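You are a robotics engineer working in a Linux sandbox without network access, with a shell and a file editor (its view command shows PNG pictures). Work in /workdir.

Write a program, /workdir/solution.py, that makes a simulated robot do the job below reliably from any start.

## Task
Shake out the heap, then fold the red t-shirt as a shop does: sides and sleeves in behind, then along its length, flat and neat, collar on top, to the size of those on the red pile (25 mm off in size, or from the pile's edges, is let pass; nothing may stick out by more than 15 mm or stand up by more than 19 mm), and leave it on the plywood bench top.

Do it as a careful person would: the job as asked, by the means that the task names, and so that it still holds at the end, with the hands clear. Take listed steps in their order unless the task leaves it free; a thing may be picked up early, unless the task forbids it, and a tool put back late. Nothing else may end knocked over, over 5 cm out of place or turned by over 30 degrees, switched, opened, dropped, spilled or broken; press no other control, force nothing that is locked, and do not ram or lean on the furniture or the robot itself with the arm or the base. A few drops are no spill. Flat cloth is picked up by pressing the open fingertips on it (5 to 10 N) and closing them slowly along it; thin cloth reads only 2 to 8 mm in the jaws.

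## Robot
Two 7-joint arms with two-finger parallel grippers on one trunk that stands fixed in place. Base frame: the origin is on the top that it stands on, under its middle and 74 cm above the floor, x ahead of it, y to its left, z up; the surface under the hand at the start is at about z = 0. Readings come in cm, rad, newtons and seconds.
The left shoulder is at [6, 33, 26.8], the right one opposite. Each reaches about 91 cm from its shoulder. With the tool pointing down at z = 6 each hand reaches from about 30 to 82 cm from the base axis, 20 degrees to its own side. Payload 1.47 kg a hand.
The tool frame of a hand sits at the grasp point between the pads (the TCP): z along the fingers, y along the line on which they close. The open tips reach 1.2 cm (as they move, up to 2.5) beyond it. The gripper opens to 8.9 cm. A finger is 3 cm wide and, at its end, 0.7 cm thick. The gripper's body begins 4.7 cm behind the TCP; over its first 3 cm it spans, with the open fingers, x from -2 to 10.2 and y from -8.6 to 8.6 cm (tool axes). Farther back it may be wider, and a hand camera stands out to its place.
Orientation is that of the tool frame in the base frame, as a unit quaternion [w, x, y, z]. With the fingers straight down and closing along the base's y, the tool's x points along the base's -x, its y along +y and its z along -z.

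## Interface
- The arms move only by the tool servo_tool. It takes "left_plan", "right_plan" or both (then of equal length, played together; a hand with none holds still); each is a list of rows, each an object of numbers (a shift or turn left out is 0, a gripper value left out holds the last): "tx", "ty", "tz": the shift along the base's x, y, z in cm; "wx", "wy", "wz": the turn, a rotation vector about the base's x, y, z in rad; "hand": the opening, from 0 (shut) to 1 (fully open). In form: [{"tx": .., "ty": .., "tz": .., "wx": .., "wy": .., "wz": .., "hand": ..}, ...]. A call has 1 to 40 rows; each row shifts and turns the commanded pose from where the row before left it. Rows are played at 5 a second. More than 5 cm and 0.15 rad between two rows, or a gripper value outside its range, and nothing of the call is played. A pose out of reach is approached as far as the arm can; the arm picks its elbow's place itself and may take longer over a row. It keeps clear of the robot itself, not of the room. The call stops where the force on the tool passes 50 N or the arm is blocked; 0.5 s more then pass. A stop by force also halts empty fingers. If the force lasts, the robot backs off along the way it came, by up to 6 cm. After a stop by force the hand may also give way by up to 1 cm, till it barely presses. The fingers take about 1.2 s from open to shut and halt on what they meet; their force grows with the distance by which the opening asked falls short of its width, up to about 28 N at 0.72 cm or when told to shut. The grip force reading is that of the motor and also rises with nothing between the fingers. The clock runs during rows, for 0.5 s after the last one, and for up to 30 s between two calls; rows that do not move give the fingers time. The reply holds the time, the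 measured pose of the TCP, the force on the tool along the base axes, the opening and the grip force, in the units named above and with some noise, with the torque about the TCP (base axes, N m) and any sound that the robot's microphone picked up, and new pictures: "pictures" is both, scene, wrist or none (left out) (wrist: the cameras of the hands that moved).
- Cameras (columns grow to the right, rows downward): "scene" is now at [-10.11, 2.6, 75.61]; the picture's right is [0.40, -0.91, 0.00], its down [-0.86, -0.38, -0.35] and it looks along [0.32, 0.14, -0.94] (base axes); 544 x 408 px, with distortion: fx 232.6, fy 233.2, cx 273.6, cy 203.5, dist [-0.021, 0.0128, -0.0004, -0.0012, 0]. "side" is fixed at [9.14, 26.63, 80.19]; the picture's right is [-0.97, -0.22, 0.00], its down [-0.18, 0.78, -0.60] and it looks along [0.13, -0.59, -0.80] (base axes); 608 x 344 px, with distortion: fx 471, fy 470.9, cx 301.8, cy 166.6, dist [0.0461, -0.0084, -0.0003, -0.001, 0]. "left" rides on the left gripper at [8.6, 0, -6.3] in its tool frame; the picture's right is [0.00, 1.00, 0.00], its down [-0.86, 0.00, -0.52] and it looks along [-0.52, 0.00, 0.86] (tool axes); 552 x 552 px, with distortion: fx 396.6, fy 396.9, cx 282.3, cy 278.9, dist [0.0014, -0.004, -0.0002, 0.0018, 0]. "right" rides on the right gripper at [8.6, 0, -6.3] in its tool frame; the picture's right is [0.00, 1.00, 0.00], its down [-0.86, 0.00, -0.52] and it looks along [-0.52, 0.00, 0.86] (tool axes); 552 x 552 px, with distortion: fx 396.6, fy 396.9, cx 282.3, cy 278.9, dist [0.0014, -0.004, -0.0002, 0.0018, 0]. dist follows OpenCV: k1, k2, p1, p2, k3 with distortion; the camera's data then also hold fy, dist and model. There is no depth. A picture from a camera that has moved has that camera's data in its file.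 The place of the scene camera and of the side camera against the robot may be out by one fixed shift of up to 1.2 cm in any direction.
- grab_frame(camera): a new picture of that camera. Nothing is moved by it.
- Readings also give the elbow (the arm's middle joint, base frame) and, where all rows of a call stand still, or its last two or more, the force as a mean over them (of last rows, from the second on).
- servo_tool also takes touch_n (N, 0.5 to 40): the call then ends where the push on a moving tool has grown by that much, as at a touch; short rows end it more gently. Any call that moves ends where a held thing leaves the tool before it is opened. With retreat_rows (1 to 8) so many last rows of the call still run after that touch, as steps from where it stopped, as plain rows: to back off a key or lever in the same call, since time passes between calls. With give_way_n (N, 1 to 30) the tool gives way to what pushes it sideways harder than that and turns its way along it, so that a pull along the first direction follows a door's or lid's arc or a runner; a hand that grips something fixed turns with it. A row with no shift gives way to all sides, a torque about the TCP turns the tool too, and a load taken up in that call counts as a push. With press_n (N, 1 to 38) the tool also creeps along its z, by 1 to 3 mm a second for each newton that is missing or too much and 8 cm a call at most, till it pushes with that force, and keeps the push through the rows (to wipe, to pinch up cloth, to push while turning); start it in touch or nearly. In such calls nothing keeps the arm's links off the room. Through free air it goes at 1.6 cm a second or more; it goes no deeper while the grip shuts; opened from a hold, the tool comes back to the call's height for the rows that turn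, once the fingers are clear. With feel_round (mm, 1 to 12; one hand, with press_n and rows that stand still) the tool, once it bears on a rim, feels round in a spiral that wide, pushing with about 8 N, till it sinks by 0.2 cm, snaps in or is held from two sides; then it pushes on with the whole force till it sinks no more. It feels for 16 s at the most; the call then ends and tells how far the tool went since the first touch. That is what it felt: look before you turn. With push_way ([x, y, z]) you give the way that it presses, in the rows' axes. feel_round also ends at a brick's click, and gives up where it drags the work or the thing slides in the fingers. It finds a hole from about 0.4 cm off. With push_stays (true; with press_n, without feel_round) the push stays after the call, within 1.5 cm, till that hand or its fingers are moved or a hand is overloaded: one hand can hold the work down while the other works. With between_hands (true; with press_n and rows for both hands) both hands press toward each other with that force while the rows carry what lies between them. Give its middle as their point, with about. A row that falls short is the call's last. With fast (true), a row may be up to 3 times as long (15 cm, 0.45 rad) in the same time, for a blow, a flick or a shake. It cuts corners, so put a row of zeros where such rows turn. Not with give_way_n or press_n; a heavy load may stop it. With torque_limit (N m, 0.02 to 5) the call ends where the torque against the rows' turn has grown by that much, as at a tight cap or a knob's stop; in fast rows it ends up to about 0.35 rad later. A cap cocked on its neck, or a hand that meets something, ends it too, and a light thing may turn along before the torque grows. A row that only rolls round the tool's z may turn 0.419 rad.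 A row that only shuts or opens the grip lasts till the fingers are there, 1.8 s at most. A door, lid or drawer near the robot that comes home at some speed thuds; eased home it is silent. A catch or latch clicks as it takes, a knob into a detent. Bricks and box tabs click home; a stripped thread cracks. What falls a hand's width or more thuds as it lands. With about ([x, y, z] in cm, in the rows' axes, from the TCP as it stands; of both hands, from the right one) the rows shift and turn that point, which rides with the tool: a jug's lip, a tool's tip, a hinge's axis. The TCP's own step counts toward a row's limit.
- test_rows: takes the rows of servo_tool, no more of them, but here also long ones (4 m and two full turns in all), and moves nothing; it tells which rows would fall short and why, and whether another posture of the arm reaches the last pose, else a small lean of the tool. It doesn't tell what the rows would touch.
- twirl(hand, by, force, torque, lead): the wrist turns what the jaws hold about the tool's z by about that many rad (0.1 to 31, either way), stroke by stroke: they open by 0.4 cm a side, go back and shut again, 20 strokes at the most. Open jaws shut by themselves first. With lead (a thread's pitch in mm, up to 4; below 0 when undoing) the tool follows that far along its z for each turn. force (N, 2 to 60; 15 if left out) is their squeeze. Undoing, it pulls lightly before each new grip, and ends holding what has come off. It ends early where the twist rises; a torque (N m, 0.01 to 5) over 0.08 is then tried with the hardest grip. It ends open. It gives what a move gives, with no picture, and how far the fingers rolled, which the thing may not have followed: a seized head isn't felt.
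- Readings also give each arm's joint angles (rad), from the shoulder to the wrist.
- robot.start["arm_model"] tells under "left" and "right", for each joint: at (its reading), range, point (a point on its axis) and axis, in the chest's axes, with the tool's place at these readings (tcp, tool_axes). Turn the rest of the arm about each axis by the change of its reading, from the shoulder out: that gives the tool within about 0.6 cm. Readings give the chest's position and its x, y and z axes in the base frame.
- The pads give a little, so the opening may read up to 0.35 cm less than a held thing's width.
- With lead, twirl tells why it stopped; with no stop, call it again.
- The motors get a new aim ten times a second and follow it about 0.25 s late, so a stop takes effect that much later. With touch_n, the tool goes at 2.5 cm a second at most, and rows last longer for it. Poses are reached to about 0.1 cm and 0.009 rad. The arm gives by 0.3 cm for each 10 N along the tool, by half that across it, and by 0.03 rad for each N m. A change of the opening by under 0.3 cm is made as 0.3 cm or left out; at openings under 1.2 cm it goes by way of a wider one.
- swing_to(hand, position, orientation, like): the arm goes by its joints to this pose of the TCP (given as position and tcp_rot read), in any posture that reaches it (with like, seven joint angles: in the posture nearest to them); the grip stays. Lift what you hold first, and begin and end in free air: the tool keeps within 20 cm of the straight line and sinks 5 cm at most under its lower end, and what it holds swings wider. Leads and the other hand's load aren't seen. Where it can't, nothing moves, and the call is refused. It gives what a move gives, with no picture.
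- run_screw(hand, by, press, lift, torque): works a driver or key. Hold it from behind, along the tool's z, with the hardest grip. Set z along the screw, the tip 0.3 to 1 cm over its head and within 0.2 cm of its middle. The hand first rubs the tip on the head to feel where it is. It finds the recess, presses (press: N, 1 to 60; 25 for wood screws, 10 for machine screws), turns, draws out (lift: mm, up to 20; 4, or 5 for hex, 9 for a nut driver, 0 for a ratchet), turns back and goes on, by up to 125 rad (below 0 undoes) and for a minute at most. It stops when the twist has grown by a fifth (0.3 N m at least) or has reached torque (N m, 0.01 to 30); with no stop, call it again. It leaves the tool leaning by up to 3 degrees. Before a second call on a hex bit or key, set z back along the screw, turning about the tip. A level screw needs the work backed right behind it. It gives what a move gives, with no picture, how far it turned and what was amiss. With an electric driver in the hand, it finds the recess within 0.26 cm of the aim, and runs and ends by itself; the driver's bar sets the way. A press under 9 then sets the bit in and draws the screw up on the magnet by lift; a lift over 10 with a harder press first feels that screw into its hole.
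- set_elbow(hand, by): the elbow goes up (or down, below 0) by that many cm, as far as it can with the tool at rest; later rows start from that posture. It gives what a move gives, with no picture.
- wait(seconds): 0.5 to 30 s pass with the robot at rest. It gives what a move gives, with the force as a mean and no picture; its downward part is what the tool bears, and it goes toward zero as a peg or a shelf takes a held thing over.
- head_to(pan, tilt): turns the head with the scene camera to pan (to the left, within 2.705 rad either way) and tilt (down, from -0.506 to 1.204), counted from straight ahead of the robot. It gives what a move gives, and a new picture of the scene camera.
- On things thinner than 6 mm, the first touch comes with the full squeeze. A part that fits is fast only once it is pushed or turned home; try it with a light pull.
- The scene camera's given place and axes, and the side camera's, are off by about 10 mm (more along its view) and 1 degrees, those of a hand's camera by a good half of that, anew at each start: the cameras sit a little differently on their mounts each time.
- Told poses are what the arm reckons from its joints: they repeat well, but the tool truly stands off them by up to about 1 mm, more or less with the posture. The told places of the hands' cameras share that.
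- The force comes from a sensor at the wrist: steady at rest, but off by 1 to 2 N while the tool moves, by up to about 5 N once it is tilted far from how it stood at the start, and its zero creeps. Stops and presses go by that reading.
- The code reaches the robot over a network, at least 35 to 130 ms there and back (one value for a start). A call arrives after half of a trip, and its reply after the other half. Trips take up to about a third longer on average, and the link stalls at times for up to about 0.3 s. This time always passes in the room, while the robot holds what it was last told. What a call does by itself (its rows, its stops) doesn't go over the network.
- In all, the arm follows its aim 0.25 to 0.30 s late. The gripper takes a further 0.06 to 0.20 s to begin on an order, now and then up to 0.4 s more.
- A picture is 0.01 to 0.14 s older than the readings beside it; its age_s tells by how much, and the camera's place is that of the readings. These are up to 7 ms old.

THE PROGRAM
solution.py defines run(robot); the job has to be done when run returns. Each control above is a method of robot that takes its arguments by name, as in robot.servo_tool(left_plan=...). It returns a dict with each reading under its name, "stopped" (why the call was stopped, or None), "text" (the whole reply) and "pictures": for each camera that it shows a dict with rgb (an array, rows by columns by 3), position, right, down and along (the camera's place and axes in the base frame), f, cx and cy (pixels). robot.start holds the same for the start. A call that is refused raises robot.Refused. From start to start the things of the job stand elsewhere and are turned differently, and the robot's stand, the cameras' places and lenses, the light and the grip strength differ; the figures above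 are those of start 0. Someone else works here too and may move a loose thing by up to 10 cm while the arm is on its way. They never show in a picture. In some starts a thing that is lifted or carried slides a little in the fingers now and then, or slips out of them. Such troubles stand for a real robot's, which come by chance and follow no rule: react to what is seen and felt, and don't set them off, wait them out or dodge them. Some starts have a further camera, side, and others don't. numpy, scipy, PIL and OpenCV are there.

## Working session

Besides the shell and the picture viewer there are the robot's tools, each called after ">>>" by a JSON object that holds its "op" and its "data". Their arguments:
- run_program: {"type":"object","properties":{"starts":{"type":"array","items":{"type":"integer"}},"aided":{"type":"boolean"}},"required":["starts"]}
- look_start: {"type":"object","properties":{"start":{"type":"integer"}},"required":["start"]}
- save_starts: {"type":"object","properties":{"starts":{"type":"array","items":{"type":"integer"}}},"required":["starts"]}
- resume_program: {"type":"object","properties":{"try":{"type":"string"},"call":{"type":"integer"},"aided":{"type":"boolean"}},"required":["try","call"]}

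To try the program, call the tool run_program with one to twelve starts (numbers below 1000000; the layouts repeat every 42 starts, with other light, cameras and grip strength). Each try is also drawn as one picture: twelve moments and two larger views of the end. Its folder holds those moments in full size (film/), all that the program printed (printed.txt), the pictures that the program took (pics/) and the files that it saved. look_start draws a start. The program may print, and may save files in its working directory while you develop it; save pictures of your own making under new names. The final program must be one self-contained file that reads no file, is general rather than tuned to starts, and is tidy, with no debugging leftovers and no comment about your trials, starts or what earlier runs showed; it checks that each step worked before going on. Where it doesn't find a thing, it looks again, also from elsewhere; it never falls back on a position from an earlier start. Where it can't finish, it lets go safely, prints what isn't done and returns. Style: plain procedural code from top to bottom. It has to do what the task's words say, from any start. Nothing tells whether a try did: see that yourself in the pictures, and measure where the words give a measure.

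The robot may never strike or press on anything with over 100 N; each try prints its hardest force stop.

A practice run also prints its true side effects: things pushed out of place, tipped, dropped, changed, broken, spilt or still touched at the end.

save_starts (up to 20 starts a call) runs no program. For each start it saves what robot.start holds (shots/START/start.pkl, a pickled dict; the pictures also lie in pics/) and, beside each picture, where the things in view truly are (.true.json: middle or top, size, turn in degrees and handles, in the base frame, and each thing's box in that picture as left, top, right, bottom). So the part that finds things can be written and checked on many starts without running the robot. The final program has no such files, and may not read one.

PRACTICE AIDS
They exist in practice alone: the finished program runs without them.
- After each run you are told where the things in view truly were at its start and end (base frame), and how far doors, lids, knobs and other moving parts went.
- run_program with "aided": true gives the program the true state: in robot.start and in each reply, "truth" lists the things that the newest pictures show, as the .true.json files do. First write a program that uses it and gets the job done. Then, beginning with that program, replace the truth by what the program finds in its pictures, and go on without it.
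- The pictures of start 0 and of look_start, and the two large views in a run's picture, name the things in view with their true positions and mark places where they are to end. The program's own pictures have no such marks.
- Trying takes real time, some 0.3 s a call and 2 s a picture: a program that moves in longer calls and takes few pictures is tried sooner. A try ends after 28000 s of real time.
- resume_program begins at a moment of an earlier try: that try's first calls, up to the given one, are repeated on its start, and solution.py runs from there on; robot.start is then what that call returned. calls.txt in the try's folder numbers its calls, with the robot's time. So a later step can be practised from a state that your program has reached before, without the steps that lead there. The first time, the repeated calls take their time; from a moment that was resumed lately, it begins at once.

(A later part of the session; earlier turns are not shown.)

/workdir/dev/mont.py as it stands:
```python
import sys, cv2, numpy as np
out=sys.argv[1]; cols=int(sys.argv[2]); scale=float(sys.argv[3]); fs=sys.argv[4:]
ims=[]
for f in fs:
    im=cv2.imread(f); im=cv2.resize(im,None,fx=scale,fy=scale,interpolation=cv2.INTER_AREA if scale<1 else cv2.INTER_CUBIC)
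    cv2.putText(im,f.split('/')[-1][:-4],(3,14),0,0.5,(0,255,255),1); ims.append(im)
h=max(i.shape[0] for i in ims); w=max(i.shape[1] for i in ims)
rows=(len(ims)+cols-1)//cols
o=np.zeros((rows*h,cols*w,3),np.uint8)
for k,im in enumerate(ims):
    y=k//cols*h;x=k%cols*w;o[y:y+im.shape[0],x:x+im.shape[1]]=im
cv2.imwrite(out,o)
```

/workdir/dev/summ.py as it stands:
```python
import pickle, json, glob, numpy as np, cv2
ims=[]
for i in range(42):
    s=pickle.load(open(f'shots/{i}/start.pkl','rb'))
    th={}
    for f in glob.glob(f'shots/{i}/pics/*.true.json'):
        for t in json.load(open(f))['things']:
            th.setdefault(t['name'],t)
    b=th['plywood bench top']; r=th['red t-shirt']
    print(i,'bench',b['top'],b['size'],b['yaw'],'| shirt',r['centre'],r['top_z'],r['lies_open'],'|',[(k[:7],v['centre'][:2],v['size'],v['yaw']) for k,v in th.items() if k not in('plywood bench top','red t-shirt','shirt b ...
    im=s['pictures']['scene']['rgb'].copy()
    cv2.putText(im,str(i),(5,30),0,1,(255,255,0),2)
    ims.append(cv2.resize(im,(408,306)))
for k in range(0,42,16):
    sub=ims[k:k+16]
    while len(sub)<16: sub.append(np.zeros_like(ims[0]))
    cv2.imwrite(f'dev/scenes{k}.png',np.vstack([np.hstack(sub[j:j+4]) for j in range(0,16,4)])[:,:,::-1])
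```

View /workdir/start0/pics/000_scene.png

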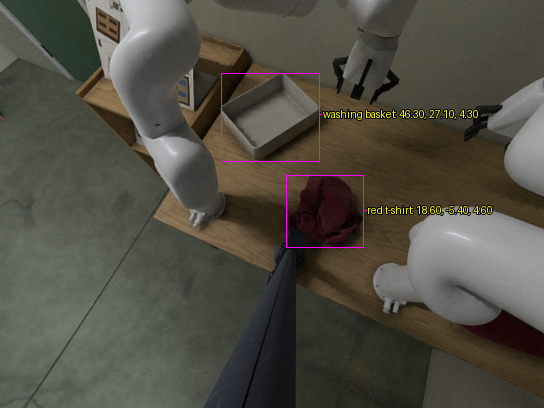

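View /workdir/runs/007_start2/film.png

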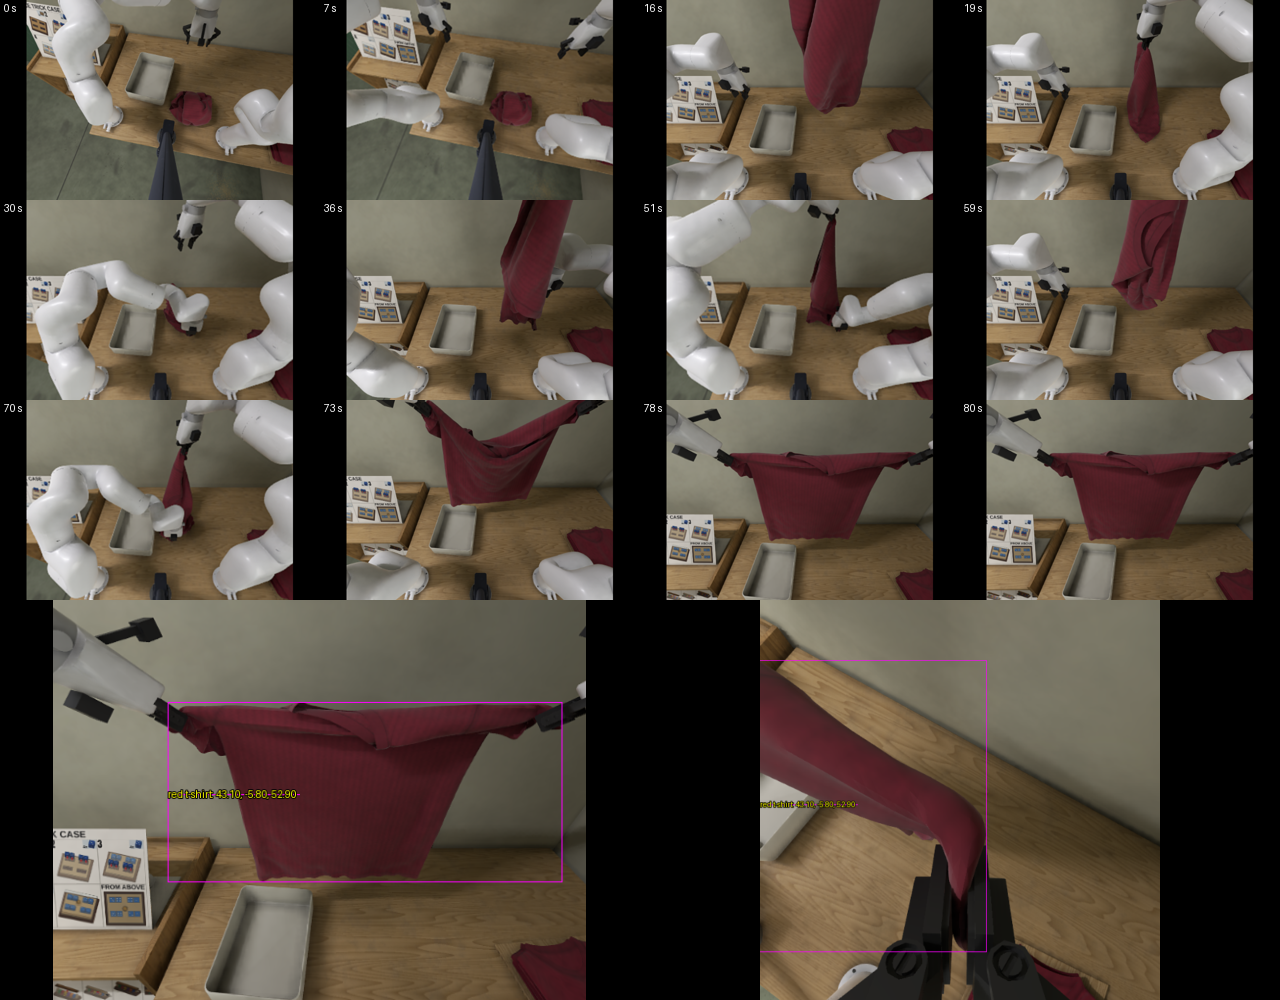

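```bash
cd /workdir; cat runs/007_start2/log.txt | cut -c1-220 | head -120; python3 dev/summ.py 2>/dev/null | head -50
```

```text
#0 [    0] 0.0  
    l [45.64, -7.4, 25.2] F [0.0, 0.0, 0.0] w 8.88 q [0.7, 0.32, 0.11, 1.57, -0.04, 1.26, -2.33] el [16, 23, 53]
    r [37.85, -53.23, 34.0] F [0.0, 0.0, 0.0] w 8.88 q [-1.03, -0.37, 0.38, 2.06, 0.14, 1.43, 2.44] el [4, -27, 56]
    T [[29.2, -15.9, 0.2], [26.0, -14.0, 0.2], [29.0, -7.7, 3.0], [28.9, -9.0, 0.4]] neck [13.5, -9.5, 7.9] open 0.12 top 14.1
#1 [    5] 3.4 swing 
    l [38.01, 29.99, 30.03] F [0.0, -0.3, 0.0] w 8.88 q [0.09, -0.54, 0.0, 2.33, 0.0, 1.35, -0.25] el [-5, 34, 55]
#2 [   11] 7.3 swing 
    r [37.98, -29.99, 30.02] F [-0.1, -0.2, 0.2] w 8.88 q [0.08, -0.55, 0.01, 2.33, 0.01, 1.35, -0.26] el [-5, -34, 55]
#3 [   14] 8.6 head 
    T [[29.2, -15.9, 0.2], [26.0, -14.0, 0.2], [29.0, -7.7, 3.0], [28.9, -9.0, 0.4]] neck [13.5, -9.5, 7.9] open 0.12 top 14.1
#4 [   27] 10.7 go 
    r [19.38, -11.63, 12.12] F [0.1, -0.3, 0.4] w 4.87 q [0.58, -0.69, 0.48, 2.91, 0.38, 0.92, -0.3] el [-8, -39, 52]
#5 [   85] 13.1 shut 
    r [19.35, -11.65, 12.1] F [0.22, 0.26, 0.31] w 0.43 q [0.58, -0.69, 0.48, 2.91, 0.38, 0.91, -0.3] el [-8, -39, 52]
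#6 [  145] 16.2 hang 
    l [38.02, 30.0, 30.01] F [0.33, 0.05, 0.02] w 4.99 q [0.09, -0.54, 0.0, 2.33, 0.0, 1.35, -0.25] el [-5, 34, 55]
    r [28.01, -11.97, 94.06] F [-1.33, 0.16, 0.55] w 0.43 q [0.34, -0.28, 0.12, 0.7, 0.31, 1.32, -0.1] el [3, -33, 56]
    T [[39.1, -7.3, 44.1], [26.2, -9.9, 30.5], [34.8, -1.8, 48.0], [39.8, -9.9, 80.9]] neck [34.0, -4.1, 82.0] open 0.09 top 98.3
low [ 28.  -11.7  30.2] length 63.778721304466586
#7 [  185] 18.9 trail 
    r [55.09, -11.99, 46.85] F [0.2, -0.1, 0.4] w 0.43 q [0.25, 0.15, 0.19, 1.21, -0.03, 1.6, 0.02] el [15, -30, 55]
    T [[44.6, -14.6, 0.2], [25.3, -14.8, 0.6], [51.4, -13.8, 0.1], [58.5, -15.3, 27.7]] neck [55.5, -12.7, 30.9] open 0.17 top 46.6
#8 [  220] 21.6 look 
    l [26.94, -16.0, 21.92] F [0.8, -0.7, -0.1] w 4.99 q [0.52, 0.06, 0.65, 2.09, -0.05, 0.74, 0.03] el [10, 27, 56]
    T [[44.4, -14.7, 0.2], [25.3, -14.8, 0.5], [51.4, -13.8, 0.1], [57.9, -14.9, 27.4]] neck [55.1, -12.4, 30.7] open 0.17 top 46.5
tip scene [ 29.9 -16. ] wrist [ 27.8 -15.7] [ 1.  -0.1]
#9 [  250] 24.3 down 
    l [27.78, -15.76, 2.72] F [0.5, 0.1, 0.2] w 4.99 q [0.77, 0.55, 0.4, 1.97, -0.33, 0.68, 1.24] el [18, 18, 49]
#10 [  323] 28.7 pinch 
    l [27.82, -16.05, 2.74] F [0.4, 0.12, 6.86] w 0.29 q [0.77, 0.55, 0.4, 1.97, -0.33, 0.67, 1.24] el [18, 18, 49]
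#11 [  366] 30.2 let go 
    l [27.68, -15.78, 10.28] F [0.5, 0.0, 0.0] w 0.29 q [0.73, 0.4, 0.46, 1.94, -0.23, 0.85, 1.18] el [16, 21, 52]
    r [55.0, -11.99, 46.64] F [0.4, -0.2, -0.1] w 4.92 q [0.25, 0.15, 0.19, 1.21, -0.03, 1.61, 0.02] el [15, -30, 55]
    T [[44.4, -14.7, 0.2], [26.5, -15.6, 9.7], [51.4, -13.9, 0.1], [63.6, -15.2, 0.1]] neck [60.5, -9.3, 2.7] open 0.23 top 9.9
#12 [  393] 32.3 away 
    r [45.13, -29.9, 46.69] F [0.4, -0.4, 0.1] w 4.92 q [0.07, -0.35, 0.01, 1.75, 0.0, 1.57, -0.01] el [1, -33, 56]
#13 [  455] 36.2 hang 
    l [27.96, -12.01, 91.95] F [4.65, 1.47, -1.42] w 0.24 q [0.51, -0.03, 0.58, 0.89, 0.04, 0.72, -0.02] el [8, 29, 56]
    r [37.89, -30.15, 30.06] F [0.06, -0.06, -0.11] w 4.92 q [0.12, -0.54, -0.02, 2.33, -0.02, 1.35, -0.24] el [-5, -34, 55]
    T [[33.6, -6.9, 51.2], [28.3, -12.5, 90.7], [21.5, -10.5, 40.5], [26.3, -26.9, 19.2]] neck [25.1, -11.3, 26.8] open 0.1 top 93.9
low [ 28.  -29.8  15.7] length 76.32044164589783
#14 [  494] 39.4 trail 
    l [54.93, -11.92, 59.34] F [2.7, 0.2, -1.7] w 0.24 q [0.41, 0.21, 0.42, 1.16, -0.14, 0.92, 0.07] el [15, 27, 54]
    T [[62.4, -6.8, 17.2], [54.7, -11.6, 58.0], [50.9, -8.6, 5.5], [35.5, -25.7, 0.1]] neck [40.8, -7.9, 2.3] open 0.13 top 59.5
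#15 [  508] 40.5 look 
    r [34.21, -25.24, 22.02] F [0.3, 0.0, 0.4] w 4.92 q [0.17, -0.88, 0.09, 2.83, 0.09, 0.92, -0.07] el [-13, -36, 50]
    T [[61.9, -6.2, 17.2], [54.7, -11.7, 58.0], [50.9, -8.6, 5.5], [35.5, -25.7, 0.1]] neck [40.8, -7.9, 2.3] open 0.13 top 59.5
tip scene [ 37.2 -25.3] wrist [ 34.2 -24. ] [1. 0.]
#16 [  527] 42.2 down 
    r [34.11, -24.01, 2.59] F [0.1, -0.3, -0.1] w 4.92 q [0.07, -0.1, 0.25, 2.87, 0.07, 0.36, 0.25] el [8, -31, 56]
#17 [  611] 50.9 pinch 
    r [34.31, -23.97, 2.61] F [0.2, -1.23, 7.02] w 0.89 q [0.07, -0.1, 0.25, 2.87, 0.07, 0.36, 0.24] el [8, -31, 57]
#18 [  655] 52.6 let go 
    l [54.92, -11.92, 59.34] F [2.6, 0.0, -0.4] w 4.99 q [0.41, 0.21, 0.42, 1.16, -0.13, 0.92, 0.07] el [15, 27, 54]
    r [34.07, -24.02, 10.3] F [0.3, 0.2, -0.3] w 0.55 q [0.11, -0.4, 0.22, 2.82, 0.13, 0.71, 0.19] el [-1, -33, 56]
    T [[62.4, -5.3, 0.5], [63.7, -2.2, 0.2], [50.4, -9.1, 0.6], [36.1, -24.0, 7.7]] neck [40.7, -7.9, 2.0] open 0.22 top 10.8
#19 [  690] 55.1 away 
    l [45.16, 29.77, 59.28] F [0.9, -0.1, 0.2] w 4.99 q [0.05, -0.26, 0.03, 1.33, 0.01, 1.73, -0.0] el [3, 33, 56]
#20 [  761] 59.2 hang 
    l [37.95, 30.2, 30.0] F [0.34, 0.2, 0.15] w 4.99 q [0.13, -0.55, -0.03, 2.33, -0.02, 1.35, -0.25] el [-5, 34, 55]
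    r [28.05, -12.03, 93.99] F [-1.17, 0.04, -0.43] w 0.55 q [0.39, -0.27, 0.11, 0.69, 0.28, 1.33, -0.09] el [3, -34, 56]
    T [[38.4, -10.9, 48.7], [35.9, -12.3, 25.9], [31.1, -3.1, 32.2], [30.2, -10.0, 95.4]] neck [24.7, -9.1, 62.5] open 0.09 top 96.9
low [28.  -9.6 32.8] length 61.200415489349496
#21 [  801] 61.9 trail 
    r [55.07, -12.0, 44.23] F [-0.5, -0.6, -0.3] w 0.53 q [0.26, 0.12, 0.15, 1.33, -0.02, 1.52, 0.01] el [14, -30, 55]
    T [[51.9, -14.7, 0.5], [35.9, -12.1, 0.2], [31.4, -2.1, 0.1], [57.3, -11.1, 41.6]] neck [45.6, -10.9, 10.6] open 0.18 top 44.5
#22 [  831] 63.7 look 
    l [26.83, -6.88, 21.99] F [1.1, -0.1, 0.4] w 4.99 q [0.56, -0.26, 0.51, 2.38, 0.2, 0.74, -0.14] el [2, 32, 56]
    T [[51.9, -14.7, 0.5], [35.9, -12.1, 0.2], [31.4, -2.1, 0.1], [57.2, -11.1, 41.5]] neck [45.7, -11.0, 10.4] open 0.18 top 44.4
tip scene [29.9 -6.8] wrist [27.8 -6.8] [ 1. -0.]
#23 [  858] 65.6 down 
    l [27.83, -6.87, 2.7] F [0.4, 0.4, 0.5] w 4.99 q [0.54, 0.36, 0.52, 2.29, -0.35, 0.56, 1.32] el [17, 23, 53]
#24 [  935] 70.1 pinch 
    l [27.97, -6.87, 2.77] F [0.22, 1.02, 7.04] w 0.41 q [0.54, 0.36, 0.51, 2.3, -0.35, 0.55, 1.32] el [17, 23, 53]
#25 [  989] 72.6 both up 
    l [39.94, 17.45, 65.72] F [3.0, -0.3, -1.2] w 0.41 q [0.3, -0.56, 0.03, 1.61, 0.14, 1.33, -0.16] el [-5, 36, 54]
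    r [40.09, -31.81, 65.95] F [-0.3, 0.0, -0.4] w 0.53 q [0.24, -0.6, -0.25, 1.59, 0.24, 1.45, -0.48] el [-6, -37, 54]
    T [[47.1, -27.6, 17.3], [40.1, 17.0, 19.6], [42.1, 15.7, 60.0], [43.2, -30.0, 65.1]] neck [41.3, -2.0, 52.7] open 0.18 top 67.2
#26 [ 1007] 73.9 head 
    T [[42.9, -27.9, 17.3], [40.7, 17.1, 19.6], [42.0, 15.6, 60.0], [43.1, -30.0, 65.1]] neck [40.9, -2.1, 52.7] open 0.17 top 67.2
#27 [ 1068] 78.3 stretch stopped in row 19 (right hand): the force on the tool changed by as much as was asked; the commanded pose now lies on the row's line, as far along as the tool got
    l [39.89, 25.64, 66.01] F [2.5, -2.5, -1.2] w 0.41 q [0.32, -0.6, -0.14, 1.61, 0.16, 1.4, -0.32] el [-6, 38, 54]
    r [40.02, -39.99, 66.07] F [0.1, 2.2, -0.5] w 0.53 q [0.27, -0.55, -0.45, 1.48, 0.26, 1.54, -0.64] el [-4, -38, 54]
    T [[43.5, -26.7, 20.6], [42.1, 17.2, 21.9], [41.1, 21.7, 61.0], [42.9, -38.1, 65.3]] neck [40.7, -2.9, 64.1] open 0.12 top 67.5
#28 [ 1080] 79.5 wait 
clock: 79.5
left_position: [39.91, 25.64, 66.0]
left_tcp_rot: [0.095, 0.895, -0.238, 0.365]
left_wrist_force: [2.7, -2.6, -1.0]
left_mean force: [2.54, -2.56, -1.01]
left_wrist_torque: [0.02, 0.28, -0.17]
left_grip_width: 0.41
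left_grasp_force: 23.2
left_joint angles: [0.316, -0.604, -0.143, 1.607, 0.162, 1.398, -0.319]
left_elbow: [-5.5, 37.49, 53.9]
right_position: [40.02, -40.0, 66.05]
right_tcp_rot: [-0.101, 0.893, 0.239, 0.369]
right_wrist_force: [0.1, 2.3, -0.5]
right_mean force: [0.1, 2.27, -0.5]
right_wrist_torque: [-0.01, 0.04, 0.07]
right_grip_width: 0.53
right_grasp_force: 22.6
right_joint angles: [0.271, -0.548, -0.452, 1.48, 0.258, 1.543, -0.642]
right_elbow: [-4.21, -38.19, 54.31]
chest position: [0.0, 0.0, 26.79]
chest axes: [[1.0, 0.0, 0.0], [0.0, 1.0, 0.0], [0.0, 0.0, 1.0]]
head pan, tilt: [0.0, 0.6]
0 bench [34.0, -22.0, 0.0] [138.0, 78.0] -90.0 | shirt [18.6, -5.4, 4.6] 14.1 0.13 | [('washing', [46.3, 27.1], [30.0, 23.0, 8.5], 151.0)] 4 [0.415, 1.213] [-10.11   2.6   75.61] [6.0, 33.0, 0.0] [0.01, -0.02, 26.8]
1 bench [34.0, -27.0, 0.0] [138.0, 78.0] -90.0 | shirt [18.7, -10.4, 4.6] 14.1 0.13 | [('folded ', [21.9, -69.8], [28.6, 37.2, 2.0], -84.0), ('washing', [34.3, 27.9], [30.0, 23.0, 8.5], -176.0)] 4 [0.264, 1.143] [-9.11  1.85 76.08] [6.0, 33.0, 0.0] [-0.0, 0.01, 26.79]
2 bench [34.0, -27.0, 0.0] [138.0, 78.0] -90.0 | shirt [19.4, -11.6, 4.6] 14.1 0.12 | [('washing', [33.4, 15.3], [30.0, 23.0, 8.5], 176.0), ('folded ', [16.5, -68.6], [28.6, 37.2, 2.0], -83.0)] 4 [0.185, 1.155] [-9.11  1.29 76.  ] [6.0, 33.0, 0.0] [0.0, 0.0, 26.79]
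3 bench [34.0, -27.0, 0.0] [138.0, 78.0] -90.0 | shirt [18.4, -9.5, 4.1] 13.1 0.12 | [('washing', [37.3, 26.1], [30.0, 23.0, 8.5], 173.0), ('folded ', [22.4, -69.9], [28.6, 37.2, 2.0], -86.0)] 4 [0.312, 1.185] [-9.6   2.06 75.79] [6.0, 33.0, 0.0] [-0.01, 0.0, 26.8]
4 bench [34.0, -27.0, 0.0] [138.0, 78.0] -90.0 | shirt [18.7, -10.4, 4.6] 14.1 0.13 | [('washing', [43.2, 15.1], [30.0, 23.0, 8.5], 159.0), ('folded ', [15.6, -65.3], [28.6, 37.2, 2.0], -90.0)] 4 [0.115, 1.117] [-8.68  0.85 76.27] [6.0, 33.0, 0.0] [-0.02, 0.0, 26.8]
5 bench [21.0, -8.0, 0.0] [138.0, 78.0] 90.0 | shirt [36.3, -24.6, 4.6] 14.1 0.13 | [('washing', [26.8, -55.6], [30.0, 23.0, 8.5], 20.0)] 4 [-0.176, 1.164] [-9.18 -1.22 75.94] [6.0, 33.0, 0.0] [0.01, -0.0, 26.8]
6 bench [21.0, -8.0, 0.0] [138.0, 78.0] 90.0 | shirt [36.3, -24.6, 4.6] 14.1 0.13 | [('washing', [28.5, -57.2], [30.0, 23.0, 8.5], 29.0), ('folded ', [37.3, 22.5], [28.6, 37.2, 2.0], 94.0)] 4 [-0.126, 1.15] [-8.98 -0.89 76.03] [6.0, 33.0, 0.0] [-0.01, 0.01, 26.81]
7 bench [34.0, -27.0, 0.0] [138.0, 78.0] -90.0 | shirt [19.4, -11.6, 4.6] 14.1 0.12 | [('washing', [41.5, 15.5], [30.0, 23.0, 8.5], -170.0), ('folded ', [21.3, -67.2], [28.6, 37.2, 2.0], -74.0)] 4 [0.241, 1.182] [-9.45  1.61 75.81] [6.0, 33.0, 0.0] [-0.02, -0.0, 26.79]
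8 bench [34.0, -27.0, 0.0] [138.0, 78.0] -90.0 | shirt [19.4, -11.6, 4.6] 14.1 0.12 | [('washing', [35.9, 17.7], [30.0, 23.0, 8.5], -162.0), ('folded ', [23.6, -68.8], [28.6, 37.2, 2.0], -80.0)] 4 [0.374, 1.155] [-9.47  2.55 76.  ] [6.0, 33.0, 0.0] [-0.01, -0.03, 26.81]
9 bench [34.0, -27.0, 0.0] [138.0, 78.0] -90.0 | shirt [18.6, -10.4, 4.6] 14.1 0.13 | [('folded ', [18.8, -64.1], [28.6, 37.2, 2.0], -93.0), ('washing', [47.8, 26.0], [30.0, 23.0, 8.5], 179.0)] 4 [0.326, 1.201] [-9.77  2.11 75.69] [6.0, 33.0, 0.0] [0.01, -0.01, 26.81]
10 bench [34.0, -27.0, 0.0] [138.0, 78.0] -90.0 | shirt [19.4, -11.6, 4.6] 14.1 0.12 | [('washing', [40.6, 21.1], [30.0, 23.0, 8.5], 161.0), ('folded ', [17.5, -68.8], [28.6, 37.2, 2.0], -78.0)] 4 [0.332, 1.141] [-9.24  2.32 76.09] [6.0, 33.0, 0.0] [-0.01, 0.0, 26.8]
11 bench [21.0, 22.0, 0.0] [138.0, 78.0] 90.0 | shirt [36.4, 5.4, 4.6] 14.1 0.13 | [('folded ', [32.1, 62.0], [28.6, 37.2, 2.0], 89.0), ('washing', [30.0, -20.6], [30.0, 23.0, 8.5], 12.0)] 4 [-0.433, 1.082] [-9.   -3.23 76.54] [6.0, 33.0, 0.0] [-0.01, 0.0, 26.8]
12 bench [34.0, -22.0, 0.0] [138.0, 78.0] -90.0 | shirt [18.4, -4.5, 4.1] 13.1 0.12 | [('washing', [29.6, 30.3], [30.0, 23.0, 8.5], -179.0)] 4 [0.393, 1.108] [-9.12  2.85 76.33] [6.0, 33.0, 0.0] [-0.0, 0.01, 26.8]
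13 bench [34.0, -27.0, 0.0] [138.0, 78.0] -90.0 | shirt [19.6, -12.5, 4.1] 13.1 0.12 | [('washing', [31.3, 19.8], [30.0, 23.0, 8.5], -163.0), ('folded ', [23.4, -66.0], [28.6, 37.2, 2.0], -82.0)] 4 [0.23, 1.182] [-9.42  1.55 75.82] [6.0, 33.0, 0.0] [0.0, 0.01, 26.8]
14 bench [34.0, -27.0, 0.0] [138.0, 78.0] -90.0 | shirt [18.7, -10.4, 4.6] 14.1 0.13 | [('folded ', [24.3, -69.0], [28.6, 37.2, 2.0], -97.0), ('washing', [45.9, 18.9], [30.0, 23.0, 8.5], 154.0)] 4 [0.271, 1.196] [-9.62  1.77 75.73] [6.0, 33.0, 0.0] [-0.01, 0.01, 26.8]
15 bench [34.0, -27.0, 0.0] [138.0, 78.0] -90.0 | shirt [19.6, -12.5, 4.1] 13.1 0.12 | [('washing', [45.0, 17.1], [30.0, 23.0, 8.5], 175.0), ('folded ', [18.6, -59.4], [28.6, 37.2, 2.0], -102.0)] 4 [0.34, 1.145] [-9.29  2.37 76.07] [6.0, 33.0, 0.0] [0.01, -0.0, 26.8]
16 bench [21.0, -8.0, 0.0] [138.0, 78.0] 90.0 | shirt [36.6, -25.5, 4.1] 13.1 0.12 | [('washing', [27.7, -56.4], [30.0, 23.0, 8.5], 6.0), ('folded ', [37.4, 34.2], [28.6, 37.2, 2.0], 94.0)] 4 [-0.169, 1.168] [-9.21 -1.16 75.91] [6.0, 33.0, 0.0] [0.01, -0.01, 26.82]
17 bench [29.0, -27.0, 0.0] [138.0, 78.0] -90.0 | shirt [14.4, -11.6, 4.6] 14.1 0.12 | [('folded ', [12.8, -60.3], [28.6, 37.2, 2.0], -105.0), ('washing', [36.0, 19.2], [30.0, 23.0, 8.5], 177.0)] 4 [0.37, 1.121] [-9.14  2.66 76.25] [6.0, 33.0, 0.0] [-0.0, -0.01, 26.79]
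18 bench [34.0, -27.0, 0.0] [138.0, 78.0] -90.0 | shirt [19.6, -12.5, 4.1] 13.1 0.12 | [('washing', [43.5, 24.8], [30.0, 23.0, 8.5], 164.0), ('folded ', [16.1, -69.7], [28.6, 37.2, 2.0], -89.0)] 4 [0.202, 1.094] [-8.56  1.53 76.44] [6.0, 33.0, 0.0] [0.0, -0.01, 26.8]
19 bench [21.0, 22.0, 0.0] [138.0, 78.0] 90.0 | shirt [35.4, 7.5, 4.1] 13.1 0.12 | [('folded ', [31.8, 62.8], [28.6, 37.2, 2.0], 75.0), ('washing', [30.4, -28.5], [30.0, 23.0, 8.5], 20.0)] 4 [-0.461, 1.077] [-9.04 -3.45 76.58] [6.0, 33.0, 0.0] [-0.01, 0.01, 26.8]
20 bench [34.0, -22.0, 0.0] [138.0, 78.0] -90.0 | shirt [18.4, -4.5, 4.1] 13.1 0.12 | [('washing', [34.7, 27.1], [30.0, 23.0, 8.5], -161.0)] 4 [0.333, 1.201] [-9.79  2.15 75.7 ] [6.0, 33.0, 0.0] [-0.01, -0.0, 26.81]
21 bench [34.0, -27.0, 0.0] [138.0, 78.0] -90.0 | shirt [19.6, -12.5, 4.1] 13.1 0.12 | [('washing', [48.5, 15.9], [30.0, 23.0, 8.5], -169.0), ('folded ', [16.2, -67.5], [28.6, 37.2, 2.0], -85.0)] 4 [0.393, 1.201] [-9.92  2.51 75.7 ] [6.0, 33.0, 0.0] [-0.02, 0.01, 26.8]
22 bench [34.0, -27.0, 0.0] [138.0, 78.0] -90.0 | shirt [19.6, -12.5, 4.1] 13.1 0.12 | [('washing', [35.7, 16.1], [30.0, 23.0, 8.5], -166.0), ('folded ', [14.7, -65.3], [28.6, 37.2, 2.0], -88.0)] 4 [0.387, 1.112] [-9.12  2.8  76.3 ] [6.0, 33.0, 0.0] [0.01, 0.01, 26.78]
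23 bench [21.0, -18.0, 0.0] [138.0, 78.0] 90.0 | shirt [35.4, -32.5, 4.1] 13.1 0.12 | [('washing', [27.4, -63.3], [30.0, 23.0, 8.5], -25.0), ('folded ', [36.7, 21.9], [28.6, 37.2, 2.0], 106.0)] 4 [0.208, 1.129] [-8.89  1.49 76.19] [6.0, 33.0, 0.0] [-0.01, -0.01, 26.81]
24 bench [34.0, -27.0, 0.0] [138.0, 78.0] -90.0 | shirt [19.4, -11.6, 4.6] 14.1 0.12 | [('washing', [31.2, 18.7], [30.0, 23.0, 8.5], -162.0), ('folded ', [20.7, -70.0], [28.6, 37.2, 2.0], -93.0)] 4 [0.173, 1.182] [-9.34  1.16 75.82] [6.0, 33.0, 0.0] [0.01, -0.02, 26.79]
25 bench [21.0, 2.0, 0.0] [138.0, 78.0] 90.0 | shirt [36.6, -15.5, 4.1] 13.1 0.12 | [('washing', [30.7, -53.6], [30.0, 23.0, 8.5], -4.0)] 4 [0.044, 1.201] [-9.44  0.28 75.69] [6.0, 33.0, 0.0] [0.01, -0.0, 26.8]
26 bench [34.0, -27.0, 0.0] [138.0, 78.0] -90.0 | shirt [19.6, -12.5, 4.1] 13.1 0.12 | [('washing', [40.9, 20.2], [30.0, 23.0, 8.5], 163.0), ('folded ', [23.1, -66.0], [28.6, 37.2, 2.0], -103.0)] 4 [0.178, 1.162] [-9.16  1.23 75.94] [6.0, 33.0, 0.0] [0.0, 0.01, 26.81]
27 bench [34.0, -17.0, 0.0] [138.0, 78.0] -90.0 | shirt [18.6, -0.4, 4.6] 14.1 0.13 | [('washing', [33.4, 27.5], [30.0, 23.0, 8.5], -175.0)] 4 [0.49, 1.124] [-9.55  3.44 76.22] [6.0, 33.0, 0.0] [0.02, -0.01, 26.81]
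28 bench [34.0, -27.0, 0.0] [138.0, 78.0] -90.0 | shirt [19.6, -12.5, 4.1] 13.1 0.12 | [('folded ', [22.0, -66.1], [28.6, 37.2, 2.0], -78.0), ('washing', [29.1, 22.4], [30.0, 23.0, 8.5], 171.0)] 4 [0.258, 1.196] [-9.61  1.69 75.72] [6.0, 33.0, 0.0] [-0.01, -0.01, 26.79]
29 bench [34.0, -27.0, 0.0] [138.0, 78.0] -90.0 | shirt [18.4, -9.5, 4.1] 13.1 0.12 | [('washing', [42.2, 22.8], [30.0, 23.0, 8.5], -177.0), ('folded ', [19.1, -66.5], [28.6, 37.2, 2.0], -82.0)] 4 [0.37, 1.237] [-10.22   2.24  75.46] [6.0, 33.0, 0.0] [-0.02, -0.0, 26.81]
30 bench [34.0, -27.0, 0.0] [138.0, 78.0] -90.0 | shirt [18.7, -10.4, 4.6] 14.1 0.13 | [('folded ', [25.0, -66.9], [28.6, 37.2, 2.0], -74.0), ('washing', [47.4, 25.9], [30.0, 23.0, 8.5], -172.0)] 4 [0.131, 1.119] [-8.69  0.95 76.27] [6.0, 33.0, 0.0] [0.0, -0.0, 26.78]
31 bench [34.0, -27.0, 0.0] [138.0, 78.0] -90.0 | shirt [18.4, -9.5, 4.1] 13.1 0.12 | [('washing', [37.8, 29.2], [30.0, 23.0, 8.5], -178.0)] 4 [0.384, 1.063] [-8.7   2.96 76.69] [6.0, 33.0, 0.0] [0.01, 0.02, 26.81]
32 bench [34.0, -27.0, 0.0] [138.0, 78.0] -90.0 | shirt [19.4, -11.6, 4.6] 14.1 0.12 | [('washing', [32.6, 18.8], [30.0, 23.0, 8.5], 179.0), ('folded ', [23.1, -69.9], [28.6, 37.2, 2.0], -92.0)] 4 [0.161, 1.164] [-9.15  1.1  75.94] [6.0, 33.0, 0.0] [0.0, 0.01, 26.8]
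33 bench [34.0, -27.0, 0.0] [138.0, 78.0] -90.0 | shirt [19.4, -11.6, 4.6] 14.1 0.12 | [('washing', [44.9, 16.4], [30.0, 23.0, 8.5], -153.0), ('folded ', [17.4, -67.6], [28.6, 37.2, 2.0], -98.0)] 4 [0.346, 1.237] [-10.18   2.1   75.45] [6.0, 33.0, 0.0] [0.01, -0.0, 26.8]
34 bench [34.0, -27.0, 0.0] [138.0, 78.0] -90.0 | shirt [18.4, -9.5, 4.1] 13.1 0.12 | [('folded ', [17.4, -63.9], [28.6, 37.2, 2.0], -77.0)] 4 [0.276, 1.201] [-9.68  1.78 75.69] [6.0, 33.0, 0.0] [-0.01, 0.01, 26.79]
35 bench [34.0, -27.0, 0.0] [138.0, 78.0] -90.0 | shirt [19.4, -11.6, 4.6] 14.1 0.12 | [('folded ', [21.5, -67.3], [28.6, 37.2, 2.0], -102.0), ('washing', [40.4, 24.9], [30.0, 23.0, 8.5], 169.0)] 4 [0.365, 1.23] [-10.14   2.23  75.51] [6.0, 33.0, 0.0] [0.0, 0.0, 26.8]
36 bench [34.0, -27.0, 0.0] [138.0, 78.0] -90.0 | shirt [19.6, -12.5, 4.1] 13.1 0.12 | [('folded ', [24.1, -65.9], [28.6, 37.2, 2.0], -91.0), ('washing', [46.9, 26.4], [30.0, 23.0, 8.5], 177.0)] 4 [0.461, 1.15] [-9.67  3.15 76.03] [6.0, 33.0, 0.0] [-0.0, 0.01, 26.8]
37 bench [21.0, 2.0, 0.0] [138.0, 78.0] 90.0 | shirt [36.6, -15.5, 4.1] 13.1 0.12 | [('washing', [28.8, -50.5], [30.0, 23.0, 8.5], -12.0)] 4 [0.024, 1.161] [-9.03  0.18 75.96] [6.0, 33.0, 0.0] [-0.01, 0.0, 26.81]
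38 bench [34.0, -22.0, 0.0] [138.0, 78.0] -90.0 | shirt [19.4, -6.6, 4.6] 14.1 0.12 | [('folded ', [25.3, -61.6], [28.6, 37.2, 2.0], -80.0), ('washing', [32.9, 25.1], [30.0, 23.0, 8.5], 163.0)] 4 [0.501, 1.127] [-9.61  3.49 76.2 ] [6.0, 33.0, 0.0] [0.0, 0.0, 26.79]
39 bench [21.0, -8.0, 0.0] [138.0, 78.0] 90.0 | shirt [35.4, -22.5, 4.1] 13.1 0.12 | [('washing', [26.0, -59.7], [30.0, 23.0, 8.5], 10.0), ('folded ', [37.6, 31.5], [28.6, 37.2, 2.0], 88.0)] 4 [-0.152, 1.164] [-9.14 -1.06 75.94] [6.0, 33.0, 0.0] [-0.01, 0.01, 26.79]
40 bench [34.0, -22.0, 0.0] [138.0, 78.0] -90.0 | shirt [18.4, -4.5, 4.1] 13.1 0.12 | [('washing', [37.4, 28.8], [30.0, 23.0, 8.5], 171.0), ('folded ', [17.1, -60.4], [28.6, 37.2, 2.0], -103.0)] 4 [0.269, 1.157] [-9.26  1.86 75.98] [6.0, 33.0, 0.0] [-0.0, 0.0, 26.8]
41 bench [34.0, -22.0, 0.0] [138.0, 78.0] -90.0 | shirt [19.6, -7.5, 4.1] 13.1 0.12 | [('washing', [45.4, 26.6], [30.0, 23.0, 8.5], -167.0)] 4 [0.342, 1.201] [-9.81  2.19 75.69] [6.0, 33.0, 0.0] [-0.01, 0.0, 26.81]
```

```bash
cd /workdir; python3 - <<'E'
import pickle,numpy as np
s=pickle.load(open('shots/0/start.pkl','rb'))
print(s.keys())
for h in ('left','right'):
    m=s['arm_model'][h]
    print(h,m['range']); print(m['axis']); print(m['point']); print(m['tcp'])
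print({k:(v if k!='rgb' else v.shape) for k,v in s['pictures']['left'].items()})
E
ls runs/007_start11/pics runs/007_start19/pics | grep scene.png | tail -30
python3 dev/mont.py dev/t.png 3 0.9 $(for s in 11 19 5 1 13; do ls runs/007_start$s/pics/*scene.png | tail -1; done) runs/007_start2/pics/024_scene.png; grep -h "left the tool" runs/007*/log.txt
```

```text
dict_keys(['stopped', 'text', 'clock', 'left_position', 'left_tcp_rot', 'left_wrist_force', 'left_wrist_torque', 'left_grip_width', 'left_grasp_force', 'left_joint angles', 'left_elbow', 'right_position', 'right_tcp_rot', 'right_wrist_force', 'right_wrist_torque', 'right_grip_width', 'right_grasp_force', 'right_joint angles', 'right_elbow', 'chest position', 'chest axes', 'head pan, tilt', 'pictures', 'arm_model'])
left [[-3.05433, 3.05433], [-2.02458, 2.05949], [-3.05433, 3.05433], [-0.05236, 3.15905], [-3.05433, 3.05433], [-1.65806, 3.10669], [-3.05433, 3.05433]]
[[0.0, 0.0, -1.0], [0.4646, 0.8855, 0.0], [-0.1285, 0.0674, -0.9894], [0.6403, 0.7675, -0.0309], [-0.7186, 0.6127, 0.3289], [0.6488, 0.7609, 0.0], [-0.0022, 0.0018, 1.0]]
[[6.0, 33.0, 0.0], [6.0, 33.0, 0.0], [9.76, 31.03, 28.99], [13.74, 27.68, 28.25], [40.45, 5.23, 24.3], [40.45, 5.23, 24.3], [46.26, 0.28, 14.62]]
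[46.29, 0.26, -0.36]
right [[-3.05433, 3.05433], [-2.02458, 2.05949], [-3.05433, 3.05433], [-0.05236, 3.15905], [-3.05433, 3.05433], [-1.65806, 3.10669], [-3.05433, 3.05433]]
[[0.0, 0.0, 1.0], [0.8546, 0.5192, 0.0], [-0.3124, 0.5143, 0.7987], [0.328, 0.8475, -0.4174], [0.8949, -0.4202, -0.15], [0.425, 0.9052, 0.0], [0.0004, -0.0002, -1.0]]
[[6.0, -33.0, 0.0], [6.0, -33.0, 0.0], [-3.15, -17.93, 23.41], [1.53, -18.62, 25.68], [34.52, -30.5, 27.49], [34.52, -30.5, 27.49], [41.41, -33.73, 17.79]]
[41.41, -33.74, 2.81]
{'position': array([37.57,  0.27, 32.72]), 'right': array([ 4.0e-04,  1.0e+00, -1.3e-03]), 'down': array([8.548e-01, 3.000e-04, 5.189e-01]), 'along': array([ 0.5189, -0.0014, -0.8548]), 'f': 396.6, 'cx': 282.3, 'cy': 278.9, 'fy': 396.9, 'dist': array([ 0.0014, -0.004 , -0.0002,  0.0018,  0.    ]), 'model': 'radial', 'age_s': 0.037, 'rgb': (552, 552, 3)}
000_scene.png
004_scene.png
007_scene.png
008_scene.png
015_scene.png
016_scene.png
023_scene.png
024_scene.png
030_scene.png
031_scene.png
032_scene.png
000_scene.png
004_scene.png
007_scene.png
008_scene.png
015_scene.png
016_scene.png
023_scene.png
024_scene.png
029_scene.png
030_scene.png
031_scene.png
#25 [ 1161] 73.1 both up stopped in row 10 (left hand): the held thing left the tool; the commanded pose is now the measured one
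#13 [  625] 40.6 hang stopped in row 9 (left hand): the held thing left the tool; the commanded pose is now the measured one
```

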